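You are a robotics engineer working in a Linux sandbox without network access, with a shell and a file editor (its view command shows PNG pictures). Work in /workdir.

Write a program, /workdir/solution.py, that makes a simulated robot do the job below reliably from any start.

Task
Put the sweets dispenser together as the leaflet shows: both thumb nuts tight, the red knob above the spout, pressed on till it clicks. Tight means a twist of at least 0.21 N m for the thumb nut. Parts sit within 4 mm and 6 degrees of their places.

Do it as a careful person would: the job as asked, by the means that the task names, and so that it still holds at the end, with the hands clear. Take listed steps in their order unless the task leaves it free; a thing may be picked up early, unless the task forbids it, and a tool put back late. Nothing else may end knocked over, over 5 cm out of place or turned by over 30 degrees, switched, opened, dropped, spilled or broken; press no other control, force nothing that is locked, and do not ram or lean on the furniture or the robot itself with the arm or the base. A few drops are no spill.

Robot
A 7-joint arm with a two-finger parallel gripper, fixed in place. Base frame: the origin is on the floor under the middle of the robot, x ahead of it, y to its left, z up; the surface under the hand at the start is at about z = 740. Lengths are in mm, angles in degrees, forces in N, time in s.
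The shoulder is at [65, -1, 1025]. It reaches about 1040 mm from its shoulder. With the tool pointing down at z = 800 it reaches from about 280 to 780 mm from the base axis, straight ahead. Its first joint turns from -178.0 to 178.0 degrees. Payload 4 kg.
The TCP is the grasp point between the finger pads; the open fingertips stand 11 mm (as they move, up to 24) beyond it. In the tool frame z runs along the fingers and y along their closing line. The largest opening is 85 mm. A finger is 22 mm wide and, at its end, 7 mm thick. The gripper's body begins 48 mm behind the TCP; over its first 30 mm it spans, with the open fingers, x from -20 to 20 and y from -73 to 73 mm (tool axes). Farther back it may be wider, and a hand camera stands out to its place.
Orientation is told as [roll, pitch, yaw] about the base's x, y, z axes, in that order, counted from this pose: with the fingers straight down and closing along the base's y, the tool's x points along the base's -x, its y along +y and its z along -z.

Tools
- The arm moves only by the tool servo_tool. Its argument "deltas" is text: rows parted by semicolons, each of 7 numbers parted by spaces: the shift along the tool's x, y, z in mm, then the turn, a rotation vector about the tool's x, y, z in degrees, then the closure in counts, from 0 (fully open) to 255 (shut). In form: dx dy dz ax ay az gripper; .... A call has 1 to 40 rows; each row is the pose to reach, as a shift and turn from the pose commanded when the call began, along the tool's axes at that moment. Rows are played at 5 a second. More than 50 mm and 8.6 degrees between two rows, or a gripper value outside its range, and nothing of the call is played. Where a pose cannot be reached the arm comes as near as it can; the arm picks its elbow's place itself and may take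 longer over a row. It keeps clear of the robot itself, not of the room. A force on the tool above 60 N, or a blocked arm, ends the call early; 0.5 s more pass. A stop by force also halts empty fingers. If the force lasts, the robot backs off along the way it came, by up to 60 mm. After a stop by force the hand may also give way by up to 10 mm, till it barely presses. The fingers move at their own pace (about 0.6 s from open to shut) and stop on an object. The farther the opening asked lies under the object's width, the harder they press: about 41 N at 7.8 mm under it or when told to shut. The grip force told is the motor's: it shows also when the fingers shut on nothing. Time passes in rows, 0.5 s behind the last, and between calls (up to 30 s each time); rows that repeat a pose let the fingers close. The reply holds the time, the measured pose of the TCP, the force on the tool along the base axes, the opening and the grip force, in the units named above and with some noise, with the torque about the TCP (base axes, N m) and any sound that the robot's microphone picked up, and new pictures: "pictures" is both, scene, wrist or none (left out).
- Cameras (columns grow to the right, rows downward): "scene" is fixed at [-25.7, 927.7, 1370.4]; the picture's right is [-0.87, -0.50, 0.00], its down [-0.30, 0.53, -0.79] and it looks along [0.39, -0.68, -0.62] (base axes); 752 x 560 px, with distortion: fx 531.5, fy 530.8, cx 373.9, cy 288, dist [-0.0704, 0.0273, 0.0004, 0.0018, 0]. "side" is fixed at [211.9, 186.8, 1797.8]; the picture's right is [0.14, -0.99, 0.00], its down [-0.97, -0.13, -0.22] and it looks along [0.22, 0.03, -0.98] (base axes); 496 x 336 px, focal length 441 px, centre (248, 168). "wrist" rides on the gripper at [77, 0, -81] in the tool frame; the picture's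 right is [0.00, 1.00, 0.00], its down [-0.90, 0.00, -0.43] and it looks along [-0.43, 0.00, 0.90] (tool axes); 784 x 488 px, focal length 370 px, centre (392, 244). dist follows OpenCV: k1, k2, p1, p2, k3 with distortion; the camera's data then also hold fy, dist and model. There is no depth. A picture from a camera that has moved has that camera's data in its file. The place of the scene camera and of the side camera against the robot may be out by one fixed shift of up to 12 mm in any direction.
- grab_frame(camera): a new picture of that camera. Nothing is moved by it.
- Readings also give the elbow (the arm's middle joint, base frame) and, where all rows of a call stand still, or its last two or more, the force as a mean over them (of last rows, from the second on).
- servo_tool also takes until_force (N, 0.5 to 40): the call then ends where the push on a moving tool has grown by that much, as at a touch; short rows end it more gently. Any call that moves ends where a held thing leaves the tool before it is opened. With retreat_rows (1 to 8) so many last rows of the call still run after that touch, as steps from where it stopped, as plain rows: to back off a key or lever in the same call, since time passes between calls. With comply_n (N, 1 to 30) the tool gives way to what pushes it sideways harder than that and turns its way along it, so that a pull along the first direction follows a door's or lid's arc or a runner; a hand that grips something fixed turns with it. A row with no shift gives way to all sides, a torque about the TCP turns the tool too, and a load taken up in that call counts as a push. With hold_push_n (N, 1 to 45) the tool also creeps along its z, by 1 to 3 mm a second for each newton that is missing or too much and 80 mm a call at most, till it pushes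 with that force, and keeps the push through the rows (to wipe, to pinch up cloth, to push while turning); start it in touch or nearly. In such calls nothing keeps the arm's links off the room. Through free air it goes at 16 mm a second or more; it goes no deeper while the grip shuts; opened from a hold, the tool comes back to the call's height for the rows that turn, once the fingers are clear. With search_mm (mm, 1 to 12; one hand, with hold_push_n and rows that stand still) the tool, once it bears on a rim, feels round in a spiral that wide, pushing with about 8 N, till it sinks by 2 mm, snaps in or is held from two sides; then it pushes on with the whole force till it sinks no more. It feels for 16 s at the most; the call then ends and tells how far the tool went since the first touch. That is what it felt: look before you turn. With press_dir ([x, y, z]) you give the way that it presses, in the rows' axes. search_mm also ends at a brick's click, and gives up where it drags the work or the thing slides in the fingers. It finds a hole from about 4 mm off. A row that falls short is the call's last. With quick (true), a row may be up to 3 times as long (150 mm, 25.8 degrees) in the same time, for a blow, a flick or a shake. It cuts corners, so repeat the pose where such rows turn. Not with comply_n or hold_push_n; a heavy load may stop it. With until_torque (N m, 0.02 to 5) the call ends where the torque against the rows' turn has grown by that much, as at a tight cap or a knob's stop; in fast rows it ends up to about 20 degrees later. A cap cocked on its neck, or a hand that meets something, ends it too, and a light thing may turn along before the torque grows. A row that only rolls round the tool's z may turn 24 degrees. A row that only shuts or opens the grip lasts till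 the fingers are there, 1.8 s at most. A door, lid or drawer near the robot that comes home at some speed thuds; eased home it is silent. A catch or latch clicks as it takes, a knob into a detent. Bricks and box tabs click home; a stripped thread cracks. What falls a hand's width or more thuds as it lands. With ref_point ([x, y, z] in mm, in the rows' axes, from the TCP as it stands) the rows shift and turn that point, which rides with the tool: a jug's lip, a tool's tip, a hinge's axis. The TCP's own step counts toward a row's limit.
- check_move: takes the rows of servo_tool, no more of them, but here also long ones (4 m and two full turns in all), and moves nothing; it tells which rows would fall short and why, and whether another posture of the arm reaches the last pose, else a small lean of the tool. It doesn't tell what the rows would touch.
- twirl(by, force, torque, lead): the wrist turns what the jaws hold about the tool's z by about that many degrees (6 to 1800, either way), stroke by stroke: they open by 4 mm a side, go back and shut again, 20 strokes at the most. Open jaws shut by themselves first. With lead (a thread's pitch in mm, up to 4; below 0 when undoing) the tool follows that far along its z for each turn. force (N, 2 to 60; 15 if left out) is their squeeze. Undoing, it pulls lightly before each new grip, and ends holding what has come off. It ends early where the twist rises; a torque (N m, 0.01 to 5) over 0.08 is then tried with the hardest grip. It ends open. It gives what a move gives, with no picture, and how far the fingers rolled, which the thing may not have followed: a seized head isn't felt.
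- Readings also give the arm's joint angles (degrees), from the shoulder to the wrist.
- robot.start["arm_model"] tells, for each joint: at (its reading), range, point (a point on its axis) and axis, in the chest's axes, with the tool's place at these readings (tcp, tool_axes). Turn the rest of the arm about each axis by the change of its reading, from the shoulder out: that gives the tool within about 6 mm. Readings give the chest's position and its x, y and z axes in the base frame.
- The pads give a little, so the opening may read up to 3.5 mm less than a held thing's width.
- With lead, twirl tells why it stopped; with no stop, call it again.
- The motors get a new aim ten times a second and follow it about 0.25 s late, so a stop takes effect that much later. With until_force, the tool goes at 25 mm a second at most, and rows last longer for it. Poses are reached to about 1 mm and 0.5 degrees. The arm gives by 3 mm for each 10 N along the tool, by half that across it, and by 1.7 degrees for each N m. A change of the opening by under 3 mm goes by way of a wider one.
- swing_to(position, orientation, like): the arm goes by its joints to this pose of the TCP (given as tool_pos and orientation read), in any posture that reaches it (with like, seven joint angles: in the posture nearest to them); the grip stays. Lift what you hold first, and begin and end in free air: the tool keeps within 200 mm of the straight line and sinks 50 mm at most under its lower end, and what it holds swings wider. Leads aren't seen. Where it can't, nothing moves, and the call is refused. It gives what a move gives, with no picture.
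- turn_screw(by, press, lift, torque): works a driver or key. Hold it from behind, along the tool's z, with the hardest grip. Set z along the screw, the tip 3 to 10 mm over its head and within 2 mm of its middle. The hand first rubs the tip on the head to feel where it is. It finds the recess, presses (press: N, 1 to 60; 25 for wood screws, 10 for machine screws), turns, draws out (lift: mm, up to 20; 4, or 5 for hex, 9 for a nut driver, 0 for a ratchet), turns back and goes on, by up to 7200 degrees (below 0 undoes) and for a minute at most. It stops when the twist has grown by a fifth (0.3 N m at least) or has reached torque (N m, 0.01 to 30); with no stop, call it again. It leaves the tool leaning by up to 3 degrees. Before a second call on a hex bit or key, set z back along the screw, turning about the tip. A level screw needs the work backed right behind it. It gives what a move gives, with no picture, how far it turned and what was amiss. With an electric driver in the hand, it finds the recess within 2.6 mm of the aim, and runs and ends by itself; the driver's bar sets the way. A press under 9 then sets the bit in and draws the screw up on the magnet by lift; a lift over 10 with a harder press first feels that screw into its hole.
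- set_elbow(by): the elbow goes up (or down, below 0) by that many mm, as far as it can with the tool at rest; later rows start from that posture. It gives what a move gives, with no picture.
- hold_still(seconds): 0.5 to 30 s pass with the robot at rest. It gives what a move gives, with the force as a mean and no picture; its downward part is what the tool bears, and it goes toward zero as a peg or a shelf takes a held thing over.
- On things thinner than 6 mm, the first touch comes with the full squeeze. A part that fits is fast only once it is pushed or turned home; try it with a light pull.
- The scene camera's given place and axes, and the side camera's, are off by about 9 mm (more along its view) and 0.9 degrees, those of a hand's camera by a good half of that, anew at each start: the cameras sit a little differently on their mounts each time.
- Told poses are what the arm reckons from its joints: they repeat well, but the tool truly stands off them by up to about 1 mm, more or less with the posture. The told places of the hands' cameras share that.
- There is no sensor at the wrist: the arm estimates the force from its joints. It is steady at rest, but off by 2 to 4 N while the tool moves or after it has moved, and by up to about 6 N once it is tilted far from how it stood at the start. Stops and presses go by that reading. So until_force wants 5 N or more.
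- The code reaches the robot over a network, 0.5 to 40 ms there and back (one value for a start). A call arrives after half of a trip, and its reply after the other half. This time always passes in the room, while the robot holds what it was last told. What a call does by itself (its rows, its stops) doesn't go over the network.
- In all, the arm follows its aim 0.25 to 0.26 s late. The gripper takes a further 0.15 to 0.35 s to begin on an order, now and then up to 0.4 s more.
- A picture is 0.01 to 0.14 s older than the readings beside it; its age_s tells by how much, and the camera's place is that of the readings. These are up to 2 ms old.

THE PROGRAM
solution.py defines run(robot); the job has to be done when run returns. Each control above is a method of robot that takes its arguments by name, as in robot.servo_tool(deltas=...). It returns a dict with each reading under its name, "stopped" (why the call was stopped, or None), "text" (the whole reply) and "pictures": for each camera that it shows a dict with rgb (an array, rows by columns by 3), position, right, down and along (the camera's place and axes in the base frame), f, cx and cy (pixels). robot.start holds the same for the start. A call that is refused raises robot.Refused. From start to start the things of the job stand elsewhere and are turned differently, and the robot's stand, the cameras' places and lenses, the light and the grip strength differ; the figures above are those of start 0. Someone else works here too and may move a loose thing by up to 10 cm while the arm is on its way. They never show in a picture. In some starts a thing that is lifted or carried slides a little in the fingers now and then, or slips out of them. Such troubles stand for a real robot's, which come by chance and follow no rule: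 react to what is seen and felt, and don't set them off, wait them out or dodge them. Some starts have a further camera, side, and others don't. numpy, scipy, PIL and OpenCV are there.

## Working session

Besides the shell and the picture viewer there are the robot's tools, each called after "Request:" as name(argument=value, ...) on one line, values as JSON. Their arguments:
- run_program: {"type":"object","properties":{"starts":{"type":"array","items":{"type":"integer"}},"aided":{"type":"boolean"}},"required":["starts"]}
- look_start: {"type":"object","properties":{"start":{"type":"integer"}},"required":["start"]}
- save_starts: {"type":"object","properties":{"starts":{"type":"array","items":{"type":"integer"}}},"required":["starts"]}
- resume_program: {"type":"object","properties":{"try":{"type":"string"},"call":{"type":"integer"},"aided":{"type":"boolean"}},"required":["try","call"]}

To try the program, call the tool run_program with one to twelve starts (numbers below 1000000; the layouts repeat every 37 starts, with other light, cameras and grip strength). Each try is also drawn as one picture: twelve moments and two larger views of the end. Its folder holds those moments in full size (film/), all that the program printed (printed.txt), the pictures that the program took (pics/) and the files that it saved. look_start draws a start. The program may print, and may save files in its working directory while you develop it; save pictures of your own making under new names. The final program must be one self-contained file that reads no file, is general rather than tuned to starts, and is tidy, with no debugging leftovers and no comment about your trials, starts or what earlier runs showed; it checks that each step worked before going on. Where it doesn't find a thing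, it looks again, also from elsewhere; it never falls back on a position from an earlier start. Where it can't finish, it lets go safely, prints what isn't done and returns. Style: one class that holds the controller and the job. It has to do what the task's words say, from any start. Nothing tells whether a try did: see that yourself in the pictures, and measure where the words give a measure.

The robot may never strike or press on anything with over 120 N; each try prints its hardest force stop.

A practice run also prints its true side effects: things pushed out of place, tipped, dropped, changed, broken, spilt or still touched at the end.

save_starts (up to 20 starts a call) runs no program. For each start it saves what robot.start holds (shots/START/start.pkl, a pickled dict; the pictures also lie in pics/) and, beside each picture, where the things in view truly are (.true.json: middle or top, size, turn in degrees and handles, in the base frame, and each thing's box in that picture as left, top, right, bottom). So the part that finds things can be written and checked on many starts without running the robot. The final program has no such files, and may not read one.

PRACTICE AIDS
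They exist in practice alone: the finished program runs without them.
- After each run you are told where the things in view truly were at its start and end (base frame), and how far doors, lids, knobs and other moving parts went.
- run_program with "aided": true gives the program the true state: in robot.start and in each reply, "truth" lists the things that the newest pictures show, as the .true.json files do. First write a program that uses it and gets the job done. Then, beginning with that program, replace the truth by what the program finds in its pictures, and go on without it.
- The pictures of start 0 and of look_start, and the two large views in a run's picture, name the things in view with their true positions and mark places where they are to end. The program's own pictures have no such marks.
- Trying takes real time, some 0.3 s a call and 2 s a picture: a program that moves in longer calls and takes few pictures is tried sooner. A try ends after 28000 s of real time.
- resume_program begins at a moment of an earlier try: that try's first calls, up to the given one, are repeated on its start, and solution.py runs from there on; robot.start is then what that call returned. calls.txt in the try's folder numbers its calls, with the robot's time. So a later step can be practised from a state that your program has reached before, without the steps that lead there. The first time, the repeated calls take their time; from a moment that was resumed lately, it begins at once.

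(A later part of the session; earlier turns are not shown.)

Request:
resume_program(try="018_start0", call=156, aided=true)

```text
start 0: the program ran to its end; ended at 758 s after 165 calls; force stops 0; side effects: none; picture: runs/022_start0/film.png
truly, at the start (base frame, mm): catch dish middle [351.0, 174.0, 751.0], turned -8.0 degrees; wheel housing middle [431.0, 518.0, 766.0], turned -65.0 degrees; paddle wheel middle [170.0, 634.0, 759.0], turned -57.0 degrees; sweets hopper middle [219.0, 467.0, 797.0], turned -133.0 degrees; hopper baffle middle [614.0, 132.0, 770.0], turned -2.0 degrees; hopper lid middle [558.0, 267.0, 754.0], turned -140.0 degrees; sweets ticket middle [657.0, 18.0, 770.0], turned -52.0 degrees; thumb nut middle [208.0, 301.0, 747.0], turned 92.0 degrees; thumb nut middle [536.0, 23.0, 747.0], turned 78.0 degrees; dispenser knob middle [750.0, 296.0, 752.0], turned -120.0 degrees; dispenser stand middle [393.0, 351.0, 808.0], turned -45.0 degrees
truly, at the end (base frame, mm): catch dish middle [354.0, 313.0, 761.0], turned 135.0 degrees; wheel housing middle [423.0, 383.0, 836.0], turned -45.0 degrees; paddle wheel middle [402.0, 554.0, 759.0], turned -75.0 degrees; sweets hopper middle [424.0, 382.0, 921.0], turned -45.0 degrees; hopper baffle middle [614.0, 132.0, 770.0], turned -2.0 degrees; hopper lid middle [558.0, 267.0, 754.0], turned -140.0 degrees; sweets ticket middle [657.0, 18.0, 770.0], turned -52.0 degrees; thumb nut middle [355.0, 451.0, 880.0], turned -81.0 degrees; thumb nut middle [536.0, 23.0, 747.0], turned 78.0 degrees; dispenser knob middle [750.0, 296.0, 752.0], turned -120.0 degrees; dispenser stand middle [393.0, 352.0, 808.0], turned -45.0 degrees; leaflet middle [628.0, 546.0, 873.0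], turned -44.0 degrees
  v013 pick left nut share 0.86 err [-0.8 -2.1  0.4] yaw -0.0 tilt 0
width 28.0 41.2
hold change [-0.47 -0.26  0.77] [-0.11  0.69 -0.1 ]
  v014 held left nut share 0.60 err [-2.  -2.5 -0.8] yaw 0.1 tilt 1
   [176 swing]
hold change [-0.27 -0.02  1.43] [-0.12 -0.76 -0.01]
  v015 held left nut share 0.78 err [ 0.3 -3.  -2.6] yaw 0.2 tilt 1
stand [-0.63  0.1   0.47] [-0.   -0.    0.03] 0.8403755868544601
== mark hover left nut call 186 t 246.5 cpu 2
seat [-0.14 -0.35  4.51] stopped in row 8: the force on the tool changed by as much as was asked; the commanded pose now lies on the row's line, as far along as the tool got [1.6, 0.3, 1.7]
== mark nut on call 187 t 248.8 cpu 2
start 248.8 [-98.2   0.5 163.8] [-0.5, 0.4, -45.6] 28.0 [1.6, 0.3, 1.7] 0.01 None None [([353.0, 452.0, 883.0], 165.0, 1)]
30 253.9 [-98.    0.6 164. ] [-0.7, 0.0, -75.2] 42.0 [0.7, 1.2, -0.1] -0.03 30.0 1 [([355.0, 451.0, 882.0], 137.0, 0)]
0 262.4 [-98.1   1.  164.3] [-0.2, -0.1, -75.3] 41.6 [0.9, 0.7, -1.3] 0.06 60.0 1 [([355.0, 451.0, 882.0], 131.0, 0)]
6 312.9 [-96.8   1.  164.7] [-0.5, -0.2, -75.0] 41.6 [-0.1, -0.2, 0.5] 0.07 60.0 1 [([355.0, 451.0, 882.0], 40.0, 0)]
12 363.2 [-98.4   1.  164.5] [-0.2, 0.1, -74.9] 42.0 [0.6, -1.4, 0.1] -0.11 60.0 1 [([355.0, 451.0, 882.0], -13.0, 0)]
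18 413.5 [-98.    0.8 163. ] [-0.2, 0.0, -75.3] 41.6 [1.5, 0.3, -0.1] -0.03 60.0 1 [([355.0, 451.0, 881.0], -67.0, 0)]
24 463.8 [-98.    1.7 161. ] [-0.1, 0.1, -74.9] 41.2 [1.5, 0.1, -0.2] -0.05 60.0 1 [([355.0, 451.0, 881.0], -122.0, 0)]
30 514.1 [-97.    1.2 161.9] [-0.1, 0.2, -75.2] 41.6 [1.4, 1.0, 1.4] 0.08 60.0 1 [([355.0, 451.0, 881.0], -174.0, 0)]
36 564.5 [-98.1   1.5 160.7] [0.0, -0.1, -74.8] 42.0 [0.9, -0.3, 1.1] 0.08 60.0 1 [([355.0, 451.0, 881.0], 133.0, 0)]
42 615.1 [-98.3   1.5 160.7] [-0.4, 0.2, -74.9] 41.6 [0.3, -1.0, 0.5] 0.13 60.0 1 [([355.0, 451.0, 881.0], 85.0, 0)]
48 665.5 [-98.    1.5 161.1] [0.0, 0.2, -75.2] 41.6 [1.2, 1.3, 0.8] 0.01 60.0 1 [([355.0, 451.0, 881.0], 18.0, 0)]
54 716.1 [-97.9   1.1 161.9] [0.0, 0.1, -75.2] 41.2 [0.4, 0.6, 0.1] 0.24 60.0 1 [([355.0, 451.0, 881.0], -34.0, 0)]
  v016 nut left nut share 0.00
```

```bash
cd /workdir; ls; ls dev dev/src; wc -l dev/src/*.py dev/harness.py
```

```text
dev
pics
runs
shots
solution.py
start0
dev:
a.png
b0.png
b1.png
b2.png
base.py
build.py
core.py
e1.py
e2.py
e3.py
e4.py
e5.py
g1.py
g2.py
g3.py
g4.py
g5.py
g6.pkl
g6.py
g7.py
geo.py
harness.py
js.py
kin.py
lay.py
ld.py
m.png
m1.png
m1.py
m2.py
m3.py
m4.py
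m5.py
m6.py
m7.py
mont.py
mount9.npy
reach.py
sheet.py
sheet0.png
sheet12.png
sheet24.png
sheet36.png
src
stat.py
t.py
tri.py
v1.py
vis.py

dev/src:
p1.py
p1b.py
p2.py
p3.py
p4.py
p5.py
  297 dev/src/p1.py
   49 dev/src/p1b.py
   64 dev/src/p2.py
  241 dev/src/p3.py
   73 dev/src/p4.py
  102 dev/src/p5.py
   84 dev/harness.py
  910 total
```

```bash
cd /workdir; cat dev/src/p1.py dev/src/p1b.py
```

```text
"""Put the sweets dispenser together with a 7-joint arm and its wrist camera.

Every part has a model of convex solids.  The models' edges are fitted to the
pictures to find the parts, on the table and in the fingers; their solids keep
the hand clear of things.  Lengths are in mm and angles in degrees; a pose is a
4 x 4 matrix.
"""
import math
from functools import lru_cache
from itertools import product
from types import SimpleNamespace as Record

import cv2
import numpy as np
from numpy.linalg import inv, norm
from scipy.spatial import ConvexHull
from scipy.spatial.transform import Rotation

X, Y, Z = np.eye(3)
DOWN = np.diag([-1.0, 1.0, -1.0])       # the tool's axes at orientation [0, 0, 0]
TABLE = 740.0
OPEN = 85.2                             # the largest opening of the fingers
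CAMERA = np.array([77.0, 0.0, -81.0])   # the wrist camera's place and view, in the tool frame
SIGHT = np.array([-0.4286, 0.0, 0.9035])


# ---------------------------------------------------------------- poses

def rot(vector):
    return Rotation.from_rotvec(vector, degrees=True).as_matrix()


def rotvec(matrix):
    return Rotation.from_matrix(matrix).as_rotvec(degrees=True)


def unit(vectors):
    return vectors / np.maximum(norm(vectors, axis=-1, keepdims=True), 1e-12)


def wrap(angle, period=360):
    return (angle + period / 2) % period - period / 2


def pose(place=(0, 0, 0), axes=np.eye(3)):
    matrix = np.eye(4)
    matrix[:3, :3], matrix[:3, 3] = axes, place
    return matrix


def turn(vector):
    return pose(axes=rot(vector))


def shifted(frame, shift, vector=(0, 0, 0)):
    """The pose moved, and turned about its own origin, along the outer axes."""
    return pose(frame[:3, 3] + shift, rot(vector) @ frame[:3, :3])


def apply(frame, points):
    return np.asarray(points, float) @ frame[:3, :3].T + frame[:3, 3]


def apart(a, b):
    """The distance and the angle between two poses."""
    return norm(a[:3, 3] - b[:3, 3]), norm(rotvec(a[:3, :3].T @ b[:3, :3]))


def between(a, b, step=40.0, angle=7.0):
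    """Evenly spaced poses on the straight way from a to b, without a."""
    shift, vector = b[:3, 3] - a[:3, 3], rotvec(b[:3, :3] @ a[:3, :3].T)
    count = max(1, math.ceil(max(norm(shift) / step, norm(vector) / angle)))
    return [shifted(a, shift * i / count, vector * i / count) for i in range(1, count + 1)]


def bearing(vector):
    return math.degrees(math.atan2(vector[1], vector[0]))


def lean_and_yaw(tool):
    """Split the tool's orientation into a yaw with the fingers down, followed by a lean."""
    axis = np.cross(-Z, tool[:3, 2])
    lean = unit(axis) * math.degrees(math.atan2(norm(axis), -tool[2, 2]))
    return lean, bearing((rot(-lean) @ tool[:3, :3] @ DOWN)[:, 0])


# ---------------------------------------------------------------- solids

def box(x0, x1, y0, y1, z0, z1):
    return np.array(list(product((x0, x1), (y0, y1), (z0, z1))), float)


def level(outline, height, axis=2):
    return np.insert(np.array(outline, float), axis, height, axis=1)


def prism(outline, low, high, axis=2):
    return np.vstack([level(outline, low, axis), level(outline, high, axis)])


def circle(radius, x=0.0, corners=24):
    angles = np.arange(corners) * 2 * np.pi / corners
    return np.c_[x + radius * np.cos(angles), radius * np.sin(angles)]


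def rectangle(x, y):
    return np.array([[-x, -y], [x, -y], [x, y], [-x, y]], float)


def rounded(x, y, radius):
    arc = circle(radius)[:7] + [x - radius, y - radius]
    return np.vstack([arc, arc[::-1] * [-1, 1], -arc, arc[::-1] * [1, -1]])


def mirrored(*solids, axis=0):
    return [s * np.where(np.arange(3) == axis, sign, 1) for s in solids for sign in (1, -1)]


def walls(x, y, thickness, low, high):
    return (mirrored(box(x - thickness, x, -y, y, low, high))
            + mirrored(box(-x, x, y - thickness, y, low, high), axis=1))


def body(solids):
    """The face planes of convex solids, and where each solid's planes begin."""
    planes = [np.unique(ConvexHull(s).equations.round(5), axis=0) for s in solids]
    return np.vstack(planes), np.cumsum([0] + [len(p) for p in planes[:-1]])


def outside(solid_body, points):
    """How far the points lie outside the body at least; below zero they are inside."""
    planes, first = solid_body
    return np.maximum.reduceat(points @ planes[:, :3].T + planes[:, 3], first, axis=1).min(1)


def hidden(solid_body, points, eye):
    """Which points the body hides from the eye."""
    planes, first = solid_body
    a, b = points @ planes[:, :3].T + planes[:, 3], planes[:, :3] @ eye + planes[:, 3]
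    cut = a / np.where(np.abs(a - b) < 1e-9, 1e-9, a - b)
    enter = np.maximum.reduceat(np.where(a > 0, np.where(b > 0, 2, cut), 0), first, axis=1)
    leave = np.minimum.reduceat(np.where((a <= 0) & (b > 0), cut, 1), first, axis=1)
    return (enter < leave).any(1)


def dotted(a, b, gap, *more):
    """Rows of a point and the direction along the line from a to b, each followed by more."""
    count = max(1, round(norm(b - a) / gap))
    return [np.r_[(a + (b - a) * (i + 0.5) / count, unit(b - a)) + more] for i in range(count)]


def edge_rows(solids, gap):
    """Points along the solids' edges, with the direction and the two faces' normals."""
    rows = []
    for solid in solids:
        hull = ConvexHull(solid)
        for face, side in product(range(len(hull.simplices)), range(3)):
            other = hull.neighbors[face, side]
            normals = hull.equations[face, :3], hull.equations[other, :3]
            if other > face and normals[0] @ normals[1] < 0.9999:
                rows += dotted(*solid[np.delete(hull.simplices[face], side)], gap, *normals)
    return np.array(rows)


def shape(solids, lines=(), plain=(), clear=(), gap=2.5):
    """A model: solids with edges, drawn lines, solids without edges and see-through solids."""
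    opaque, whole = body([*solids, *plain]), [*solids, *plain, *clear]
    rows = edge_rows(solids, gap)
    rows = rows[np.sort(np.unique(rows[:, :3].round(1), axis=0, return_index=True)[1])]
    points, along, left, right = np.split(rows, 4, axis=1)
    angles = (np.arange(24)[:, None, None] + 0.37) * np.pi / 12
    ring = np.cos(angles) * left + np.sin(angles) * np.cross(along, left)
    free = np.array([outside(opaque, points + 0.2 * ray) > 1e-3 for ray in ring])
    smooth = (left * right).sum(1) > 0.93       # such an edge shows only as an outline
    rows = np.c_[points, along, unit((ring * free[..., None]).sum(0)),
                 rows[:, 6:] * smooth[:, None]]
    rows = list(rows[free.any(0) & (smooth | (np.abs(free.sum(0) - 12) > 1))])
    for line in lines:
        for a, b in zip(line, np.roll(line, 1, 0)):
            rows += dotted(a, b, gap, Z, np.zeros(6))
    points, along, out, left, right = np.split(np.array(rows), 5, axis=1)
    rim = np.vstack([edge_rows(whole, 3 * gap)[:, :3], *whole])
    rim = rim[np.unique((rim / 3).round(), axis=0, return_index=True)[1]]
    middle = (rim.min(0) + rim.max(0)) / 2
    return Record(points=points, along=along, out=out, left=left, right=right, opaque=opaque,
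                  whole=body(whole), rim=rim, middle=middle,
                  radius=norm(rim - middle, axis=1).max())


def room(shape_a, pose_a, shape_b, pose_b):
    """How much room there is between two posed shapes at least."""
    frame = inv(pose_b) @ pose_a
    rough = outside(shape_b.whole, apply(frame, [shape_a.middle]))[0] - shape_a.radius
    if rough > 60:
        return rough
    return min(outside(shape_b.whole, apply(frame, shape_a.rim)).min(),
               outside(shape_a.whole, apply(inv(frame), shape_b.rim)).min())


# ---------------------------------------------------------------- the hand and the things

def fingertip(opening):
    """How far the fingertips stand beyond the TCP."""
    return math.sqrt(57.5 ** 2 - (37 - (OPEN - opening) / 2) ** 2) - 33.5


@lru_cache(maxsize=None)
def hand_shape(opening):
    """The gripper with its camera and the wrist, in the tool frame."""
    y, tip, share = opening / 2, fingertip(opening), opening / OPEN
    knuckle = -64 - 24 * share
    pad = box(-11, 11, y, y + 7.5, tip - 38, tip)
    back = box(-8, 8, y + 7, y + 14.5, tip - 38, tip - 4)
    finger = np.vstack([box(-12, 12, y + 6, y + 16, tip - 40, tip - 32),
                        box(-14, 14, y + 16, y + 31, tip - 58, tip - 46)])
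    links = np.vstack([box(-19.5, 19.5, y + 18, y + 31, tip - 58, tip - 45),
                       box(-19.5, 19.5, 7, 63 + 10 * share, knuckle - 7, knuckle + 7),
                       box(-19.5, 19.5, 7, 37, -95, -70)])
    mounts = [box(62, 102, -20, 20, -115, -75), box(30, 85, -47, 47, -160, -110),
              box(-62, -30, -18, 18, -125, -72)]
    wrist = [prism(circle(38, corners=12), -140, -78), prism(circle(49, corners=12), -360, -140)]
    return shape(mirrored(pad, axis=1), plain=mirrored(back, finger, links, axis=1),
                 clear=mounts + wrist, gap=4)


def stand_shape():
    """Origin on the table under the pocket, x along the posts, the spout towards -y."""
    return shape([box(-40, 40, -40, 40, 10.2, 70), *walls(40, 40, 8.5, 70, 78.9),
                  *[w - 98 * Y for w in walls(49.9, 30.4, 3.3, 10.2, 15.7)],
                  *mirrored(prism(circle(7.9, 97), 10.2, 123.3),
                            prism(circle(2.9, 97), 123.3, 134.2))],
                 lines=[level(rectangle(20, 20), 70), level(rectangle(113.2, 86.8) - [0, 43.8], 10.2)],
                 plain=[box(-115, 115, -132.5, 44.5, 0, 10.2), box(-22, 22, -71, -38, 38, 60)])


def dish_shape():
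    return shape([prism(rounded(44.7, 25.2, 9.2), 2.7, 21.2)],
                 lines=[level(rounded(43.5, 24, 8), 21.2)], plain=[box(-40, 40, -21, 21, 0, 3)])


def housing_shape():
    """The slots for the wheel's shaft are in the walls at +y and -y."""
    side = prism([[25, 0], [29, 0], [29, 53], [27, 53], [25, 49.8]], -29, 29, 1)
    cheek = prism([[4.5, 0], [25, 0], [25, 53], [7.8, 53], [4.5, 46.7]], 25, 29, 1)
    sill = box(-5.5, 5.5, 25, 29, 0, 25.5)
    return shape(mirrored(side, *mirrored(cheek, axis=1)) + mirrored(sill, axis=1), gap=2)


def wheel_shape():
    """Origin amid the paddles, the long end of the shaft towards -y."""
    half = np.array([[21, -20.5], [21, 20.5], [18, 23.5], [-18, 23.5]])
    blade = prism(np.vstack([half, -half]), -1.55, 1.55)
    shaft = np.vstack([prism(circle(4), -50.2, 33, 1), prism(circle(2.5), -52.2, -50.2, 1)])
    return shape([blade @ rot(angle * Y) for angle in (0, 60, 120)] + [shaft], gap=1.5)


def hopper_shape():
    return shape(walls(29, 29, 3, 0, 12)
                 + mirrored(box(29, 109.9, -20, 20, 0, 4.8), box(43, 52, -12, 12, 40, 45)),
                 lines=[*mirrored(level(circle(3.75, 97, 16), 4.8)),
                        level(rectangle(54.8, 28.7), 114), level(rectangle(52.5, 26.4), 114)],
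                 clear=[box(-55, 55, -29, 29, 12, 39), *walls(55, 29, 2.5, 39, 114.6)])


def baffle_shape():
    roof = prism([[-20, 0], [20, 0], [20, 2.6], [0, 16], [-20, 2.6]], -24.5, 24.5, 1)
    return shape([roof, box(-50.5, 50.5, -5, 5, 0, 6), prism(circle(3.7), 5, 39.5),
                  box(-6.6, 6.6, -11.6, 11.6, 38.5, 59.7)], gap=2)


def lid_shape():
    return shape([box(-56.7, 56.7, -30.6, 30.6, 9, 11.7), *walls(41, 7.2, 3.5, 11.7, 27.9)],
                 plain=[box(-51, 51, -25, 25, 0, 9)], gap=2)


def nut_shape():
    return shape([prism(circle(13), 3.3, 14.8)], lines=[level(circle(3.1, corners=12), 14.8)],
                 plain=[prism(circle(10, corners=12), 0, 3.3)])


def knob_shape():
    """The bore opens at z = 0."""
    return shape([prism(circle(16.4), 0.2, 23.4)])


def ticket_shape():
    return shape([box(-35, 35, -1.55, 1.55, 0, 50)], gap=1.5)


def rest_shape():
    return shape(mirrored(box(-30, 30, 2.5, 18, 0, 16), axis=1), gap=1.5)


def easel_shape():
    """The leaflet leans back towards +y."""
    return shape([prism([[-96.5, 0], [96.5, 0], [96.5, 265]], -210, 210, 0)], gap=8)


def grips(opening, width, floor, middle, yaws, leans=(0, 10, 20, 30, 40), at=(0, 0), cost=0):
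    """Ways to hold a thing that is width thick, with the pads no lower than floor.

    The tool's axis goes through the point at, at the height middle.
    """
    found = []
    for yaw, lean in product(yaws, {sign * lean for lean in leans for sign in (1, -1)}):
        axes = rot(yaw * Z) @ rot(lean * Y) @ DOWN
        tip = floor + 11 * abs(math.sin(math.radians(lean)))
        place = np.r_[at, middle] + axes[:, 2] * ((tip - middle) / axes[2, 2] - fingertip(width))
        found.append(Record(tool=pose(place, axes), opening=opening, width=width,
                            cost=cost + 1.5 * abs(lean)))
    return found


def catalogue():
    """The things: model, colour, symmetry, place in the stand's frame, length of the way in, grips."""
    def thing(name, model, colour, period=180, seat=(0, 0, 0), way_in=0, holds=(), rise=0, axes=np.eye(3)):
        return name, Record(name=name, shape=model, colour=colour, period=period, rise=rise,
                            seat=pose(seat, axes), way_in=way_in, grips=holds, pose=None, done=False)

    across, lengthwise = (0, 180), (90, 270)
    nut = nut_shape(), 'yellow', 30
    nut_grips = grips(45, 27, 5, 10, across, (0, 10, 20, 30))
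    return dict([
        thing('stand', stand_shape(), 'grey', 360),
        thing('leaflet', easel_shape(), 'grey', 360),
        thing('dish', dish_shape(), 'grey', 180, (0, -98, 10.2), 6,
              grips(22, 1.5, 8, 15, across, at=(0, -24.6))
              + grips(22, 1.5, 8, 15, lengthwise, (0, 10, 20, 30), at=(44.1, 0), cost=40)),
        thing('housing', housing_shape(), 'grey', 180, (0, 0, 70), 9,
              grips(78, 58, 27, 40, lengthwise) + grips(78, 58, 27, 40, across, cost=10)),
        thing('wheel', wheel_shape(), 'blue', 360, (0, 0, 99.5), 45,
              grips(30, 8, -15, 0, lengthwise, at=(0, -42.5)), rise=18.8),
        thing('hopper', hopper_shape(), 'red', 180, (0, 0, 123.3), 12,
              grips(80, 58, 85, 100, across)
              + grips(24, 2.3, 85, 100, lengthwise, at=(53.7, 0), cost=60)),
        thing('left nut', *nut, (-97, 0, 128.1), 7, nut_grips),
        thing('right nut', *nut, (97, 0, 128.1), 7, nut_grips),
        thing('knob', knob_shape(), 'red', 30, (0, -32, 99.5), 22,
              grips(52, 33, 4, 13, (0,), (0, 15, 30, 45, 55)), axes=rot(90 * X)),
        thing('baffle', baffle_shape(), 'yellow', 180, (0, 0, 168.3), 71,
              grips(34, 13.4, 41, 50, lengthwise) + grips(40, 23.8, 41, 50, across, cost=30)),
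        thing('lid', lid_shape(), 'red', 180, (0, 0, 228.8), 9, grips(36, 14.6, 14.5, 21, across)),
        thing('ticket', ticket_shape(), 'grey', 180, (0, 0, 240.8), 17,
              grips(26, 3, 27, 38, across), rise=5),
        thing('rest', rest_shape(), 'grey')])
```

```bash
cd /workdir; cat dev/src/p2.py dev/src/p3.py
```

```text
# ---------------------------------------------------------------- pictures

def project(view, points):
    seen = apply(inv(view.camera), points)
    return seen[..., :2] / np.maximum(seen[..., 2:], 1) * view.focal + view.centre


def sample(image, pixels):
    """The image's values at the pixels; zero outside the image."""
    grid = pixels.reshape(len(pixels), -1, 2).astype(np.float32)
    values = cv2.remap(image, grid, None, cv2.INTER_LINEAR)
    return values.reshape(pixels.shape[:-1] + image.shape[2:])


def visible(view, model, frame, screens=(), border=6):
    """The indices of the model's edge points that the view shows; screens are (shape, pose)."""
    eye = view.camera[:3, 3]
    own_eye, points = apply(inv(frame), eye), apply(frame, model.points)
    rays, pixels = unit(own_eye - model.points), project(view, points)
    shown = ((rays * model.left).sum(1) * (rays * model.right).sum(1) <= 0)
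    shown &= np.abs((rays * model.along).sum(1)) < 0.95
    shown &= (points - eye) @ view.camera[:3, 2] > 20
    shown &= ((pixels > border) & (pixels < np.array(view.image.shape[1::-1]) - border)).all(1)
    index = np.flatnonzero(shown)
    for other, place in [(model, frame), *screens]:
        points = apply(inv(place) @ frame, model.points[index] + 0.4 * model.out[index])
        index = index[~hidden(other.opaque, points, apply(inv(place), eye))]
    return index


def match(view, points, along, reach):
    """Look for an edge within reach pixels across each edge point.

    Gives the offsets in pixels, their weights, and how each offset changes as its point moves.
    """
    pixels = project(view, points)
    tangent = unit(project(view, points + 0.1 * along) - pixels)
    normal = tangent[:, ::-1] * [1, -1]
    steps = np.arange(-reach - 1.5, reach + 1.6, 0.5)
    track = pixels[:, None] + steps[:, None] * normal[:, None]
    profile = sum(sample(view.image, track + k * tangent[:, None]) for k in (-1.5, 0, 1.5)) / 3
    slope, steps = norm(profile[:, 2:] - profile[:, :-2], axis=2), steps[2:-2]
    before, here, after = slope[:, :-2], slope[:, 1:-1], slope[:, 2:]
    merit = ((here >= before) & (here > after)) * np.minimum(here, 30)
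    merit *= np.exp(-0.5 * (steps / (0.6 * reach)) ** 2)
    best = np.arange(len(points)), merit.argmax(1)
    a, b, c = before[best], here[best], after[best]
    weight = np.clip((b - 3) / 12, 0, 1) * (merit[best] > 0)
    offset = np.where(weight > 0, steps[best[1]] + (a - c) / np.minimum(a - 2 * b + c, -1e-6) / 4, 0)
    seen, normal = apply(inv(view.camera), points), normal * view.focal
    change = np.c_[normal, -(normal * seen[:, :2]).sum(1) / seen[:, 2]] / seen[:, 2:]
    return offset, weight, change @ view.camera[:3, :3].T


def robust_step(rows, offsets, weights, scale, spread, done):
    """The least-squares step that outliers do not sway; spread and done describe the prior."""
    step = np.zeros(len(spread))
    for _ in range(5):
        weighted = rows.T * weights / (1 + ((offsets - rows @ step) / scale) ** 2) / (2 * scale) ** 2
        step = np.linalg.solve(weighted @ rows + np.diag(spread ** -2.0),
                               weighted @ offsets - done / spread ** 2)
    return step


class Assembler:
    """The controller of the arm and the job that it does."""

    def __init__(self, robot):
        self.robot = robot
        self.closure = 0
        self.note(robot.start)
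        model, chest = robot.start['arm_model'], np.array(robot.start['chest axes']).T
        self.limits = np.array(model['range'])
        self.home = Record(joints=np.array(model['at']), tool=self.tool,
                           axes=unit(np.array(model['axis']) @ chest.T),
                           points=np.array(model['point']) @ chest.T + robot.start['chest position'])
        points = self.home.points
        self.shoulder = np.r_[points[0, :2], points[1, 2]]
        self.upper_arm, self.forearm = norm(points[3] - points[1]), norm(points[5] - points[3])
        self.hand_length = norm(self.tool[:3, 3] - points[5])
        self.mount = np.eye(4)      # the wrist camera's true pose in its told frame
        self.things = catalogue()
        self.held = None            # the thing in the fingers
        self.hold = None            # its pose in the tool frame
        self.least = 0.0            # the opening under which the fingers are empty

    # ------------------------------------------------------------ kinematics

    def forward(self, joints):
        """For rows of joint angles: the tool's places and axes, the joints' axes and places."""
        count = len(joints)
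        axes, shift = np.tile(np.eye(3), (count, 1, 1)), np.zeros((count, 3))
        hinges, places = np.zeros((2, count, 7, 3))
        for i, (axis, point) in enumerate(zip(self.home.axes, self.home.points)):
            hinges[:, i], places[:, i] = axes @ axis, axes @ point + shift
            axes = axes @ rot((joints[:, i, None] - self.home.joints[i]) * axis)
            shift = places[:, i] - axes @ point
        return axes @ self.home.tool[:3, 3] + shift, axes @ self.home.tool[:3, :3], hinges, places

    def stretch(self, tool):
        """The vector from the shoulder to the wrist."""
        return tool[:3, 3] - self.hand_length * tool[:3, 2] - self.shoulder

    def posture(self, tool):
        """The cost and the joint angles of the best posture for a tool pose; inf if it has none."""
        a, b, stretch = self.upper_arm, self.forearm, self.stretch(tool)
        length = norm(stretch)
        if not 245 < length < a + b - 4:
            return math.inf, None
        swivels = np.array([0, -20, 20, -40, 40, -60, 60])
        ahead, swivel = stretch / length, np.radians(swivels)[:, None]
        up, rise = unit(Z - ahead * ahead[2]), math.acos((a * a + length ** 2 - b * b) / (2 * a * length))
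        upper = math.cos(rise) * ahead + math.sin(rise) * (np.cos(swivel) * up
                                                           + np.sin(swivel) * np.cross(ahead, up))
        fore = (stretch - a * upper) / b
        hinge = unit(np.cross(upper, fore))

        def euler(m):
            angles = np.degrees(np.c_[np.arctan2(m[:, 1, 2], m[:, 0, 2]),
                                      np.arccos(np.clip(m[:, 2, 2], -1, 1)),
                                      np.arctan2(m[:, 2, 1], -m[:, 2, 0])])
            return angles, angles * [1, -1, 1] + [180, 0, 180]

        shoulder = euler(np.stack([np.cross(hinge, upper), hinge, upper], 2))
        wrist = euler(np.stack([np.cross(hinge, fore), hinge, fore], 1) @ tool[:3, :3] @ rot(180 * Z))
        elbow = np.degrees(np.arccos((upper * fore).sum(1)))
        joints = wrap(np.vstack([np.c_[s * [1, 1, -1], elbow, w * [-1, 1, -1]]
                                 for s in shoulder for w in wrist]))
        for _ in range(5):
            place, axes, hinges, places = self.forward(joints)
            error = np.c_[(tool[:3, 3] - place) / 300,
                          np.radians(rotvec(tool[:3, :3] @ axes.transpose(0, 2, 1)))]
            rates = np.concatenate([np.cross(hinges, place[:, None] - places) / 300, hinges], 2)
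            damped = rates.transpose(0, 2, 1) @ rates + 1e-4 * np.eye(6)
            joints = wrap(joints + np.degrees(rates @ np.linalg.solve(damped, error[..., None]))[..., 0])
        play = np.minimum(joints - self.limits[:, 0], self.limits[:, 1] - joints)
        cost = (np.tile(np.abs(swivels), 4) + (np.maximum(0, 25 - play) ** 2).sum(1) / 10
                + 0.3 * np.abs(joints[:, 4]) + 0.2 * np.abs(joints[:, 2]) + 0.05 * np.abs(joints[:, 6]))
        cost[(play.min(1) < 4) | (norm(error, axis=1) > 0.01)] = math.inf
        return cost.min(), joints[cost.argmin()]

    def within_reach(self, tool, longest):
        """The pose, moved level towards or away from the shoulder as far as the arm needs."""
        stretch = self.stretch(tool)
        span = [math.sqrt(max(length ** 2 - stretch[2] ** 2, 200 ** 2)) for length in (260, longest)]
        flat = stretch * [1, 1, 0]
        return shifted(tool, unit(flat) * np.clip(norm(flat), *span) - flat)

    # ------------------------------------------------------------ plain moves

    def note(self, reply):
        self.reply = reply
        axes = Rotation.from_euler('xyz', reply['orientation'], degrees=True).as_matrix()
        self.tool = pose(reply['tool_pos'], axes @ DOWN)
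        self.joints = np.array(reply['joint angles'], float)
        self.opening = float(np.clip(reply['gripper_width'], 0, OPEN))
        return reply

    def rows(self, poses, closures=None):
        steps = [inv(self.tool) @ p for p in poses]
        return '; '.join('%.2f %.2f %.2f %.3f %.3f %.3f %d' % (*s[:3, 3], *rotvec(s[:3, :3]), c)
                         for s, c in zip(steps, closures or [self.closure] * len(poses)))

    def play(self, poses, closures=None, **options):
        """Play one call's rows; True if it ran to its end."""
        reply = self.note(self.robot.servo_tool(deltas=self.rows(poses, closures), **options))
        if self.held and ('left the tool' in reply['text'] or self.opening < self.least):
            thing, self.held = self.held, None
            thing.pose = self.tool @ self.hold
            raise LookupError('the %s slipped out of the fingers' % thing.name)
        return not reply['stopped'] and 'out of reach' not in reply['text']

    def follow(self, path):
        """Go through the poses in free air; True if the last one was reached."""
        poses = [p for a, b in zip([self.tool, *path], path) for p in between(a, b)]
        for first in range(0, len(poses), 18):
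            part = poses[first:first + 18]
            if not self.play(between(self.tool, part[0]) + part[1:] + part[-1:]):
                return False
        return True

    def move(self, tool, exact=False):
        """Go straight to the pose; with exact, take out what error is left."""
        done = self.follow([tool])
        for _ in range(3 * (done and exact)):
            shift, angle = apart(self.tool, tool)
            if shift < 0.2 and angle < 0.12:
                break
            self.play([tool] * 2)
        return done

    def feel(self, tool, force=7, step=2.0):
        """Go slowly towards the pose till something is touched; True if nothing was."""
        while True:
            poses = between(self.tool, tool, step, 2)
            if not self.play(poses[:40], until_force=force):
                return False
            if len(poses) <= 40:
                return True

    def fingers(self, opening):
        self.closure = round(255 * (1 - min(opening, OPEN) / OPEN))
        self.play([self.tool] * 3)

    # ------------------------------------------------------------ moves that keep clear

    def hand(self, opening=None):
        return hand_shape(round(self.opening if opening is None else opening))

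    def placed(self, *but):
        """The things whose poses are known, without the held one and those named."""
        return [t for t in self.things.values()
                if t.pose is not None and all(t is not other for other in (self.held, *but))]

    def room_at(self, tool, opening=None, but=()):
        """The room that the hand and what it holds have at a tool pose."""
        movers = [(self.hand(opening), tool)]
        if self.held:
            movers.append((self.held.shape, tool @ self.hold))
        return min(min(apply(frame, model.rim)[:, 2].min() - TABLE,
                       *(room(model, frame, t.shape, t.pose) for t in self.placed(*but)), math.inf)
                   for model, frame in movers)

    def route(self, goal, joints, height):
        """A way up to the height, round the base, and down to the goal."""
        ends = []
        for tool, wrist in ((self.tool, self.joints[6]), (goal, joints[6])):
            (lean, yaw), side = lean_and_yaw(tool), bearing(tool[:3, 3] - self.shoulder)
            ends.append(np.r_[side, norm((tool[:3, 3] - self.shoulder)[:2]), max(height, tool[2, 3]),
                              wrist + wrap(yaw - side - 180 - wrist), rot(-side * Z) @ lean])
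        a, b = ends
        span = np.abs(b - a) * [max(a[1], b[1]) / 57, 1, 1, 5, 5, 5, 5]
        level_way = np.linspace(a, b, 2 + int(norm(span) / 35))
        rise, fall = [np.linspace(end, np.r_[end[:2], tool[2, 3], end[3:]],
                                  1 + math.ceil((end[2] - tool[2, 3]) / 35))[1:]
                      for end, tool in ((a, self.tool), (b, goal))]
        longest = max(715, norm(self.stretch(self.tool)), norm(self.stretch(goal)))
        path = []
        for side, radius, z, spin, *lean in [*rise[::-1], *level_way, *fall][1:-1]:
            axes = rot(side * Z) @ rot(lean) @ rot((spin + 180) * Z) @ DOWN
            place = self.shoulder * [1, 1, 0] + rot(side * Z) @ [radius, 0, z]
            path.append(self.within_reach(pose(place, axes), longest))
        return path + [goal]

    def clear(self, path, margin):
        """Whether the path keeps the margin; less will do near ends that have less room."""
        ends = [(tool, self.room_at(tool)) for tool in (self.tool, path[-1])]
        for tool in path:
            need = min(margin, *(gap - 3 + 0.15 * apart(tool, end)[0] for end, gap in ends))
            if self.room_at(tool) < need:
                return False
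        return True

    def playable(self, path):
        """Whether the arm, choosing its elbow's place itself, gets along the path."""
        thinned = path[::-math.ceil(len(path) / 40)][::-1]
        return 'would fall short' not in self.robot.check_move(deltas=self.rows(thinned))

    def travel(self, goal, onward=()):
        """Go to the goal without touching anything, in a posture that also reaches onward."""
        cost, joints = self.posture(goal)
        if cost == math.inf:
            raise RuntimeError('a pose is out of reach')
        for _ in range(3):
            routes = (self.route(goal, joints, height) for height in np.arange(800, 1300, 30))
            path = next((p for p in routes if self.clear(p, 30)), None)
            if not (path and self.playable(path + list(onward))):
                path = self.swing_above(goal)
            if self.follow(path):
                return
            if self.reply['stopped']:
                raise RuntimeError('the move was stopped: %s' % self.reply['stopped'])
        raise RuntimeError('the arm does not get to a pose')

    def swing_above(self, goal):
        """Change the arm's posture high over the things; gives the way down to the goal."""
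        for height in np.arange(950, 1350, 40):
            up, over = [self.within_reach(shifted(tool, max(0, height - tool[2, 3]) * Z), 700)
                        for tool in (self.tool, goal)]
            (_, first), (cost, last) = self.posture(up), self.posture(over)
            if cost == math.inf or not self.clear(between(self.tool, up), 20):
                continue
            if self.way_free(self.joints, last, 40) or self.way_free(first, last, 70):
                self.move(up)
                if self.way_free(self.joints, last, 40) and self.swing(over, last):
                    return between(over, goal)
        raise RuntimeError('there is no free way for the arm')

    def way_free(self, first, last, margin):
        """Whether the hand keeps the margin while the joints go evenly from first to last."""
        if first is None:
            return False
        places, axes, _, _ = self.forward(np.linspace(first, last, 25))
        return all(self.room_at(pose(p, a)) > margin for p, a in zip(places, axes))

    def swing(self, tool, joints):
        angles = Rotation.from_matrix(tool[:3, :3] @ DOWN).as_euler('xyz', degrees=True)
        try:
            reply = self.robot.swing_to(position=tool[:3, 3].tolist(), orientation=angles.tolist(),
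                                        like=joints.tolist())
        except self.robot.Refused:
            return False
        return not self.note(reply)['stopped']
```

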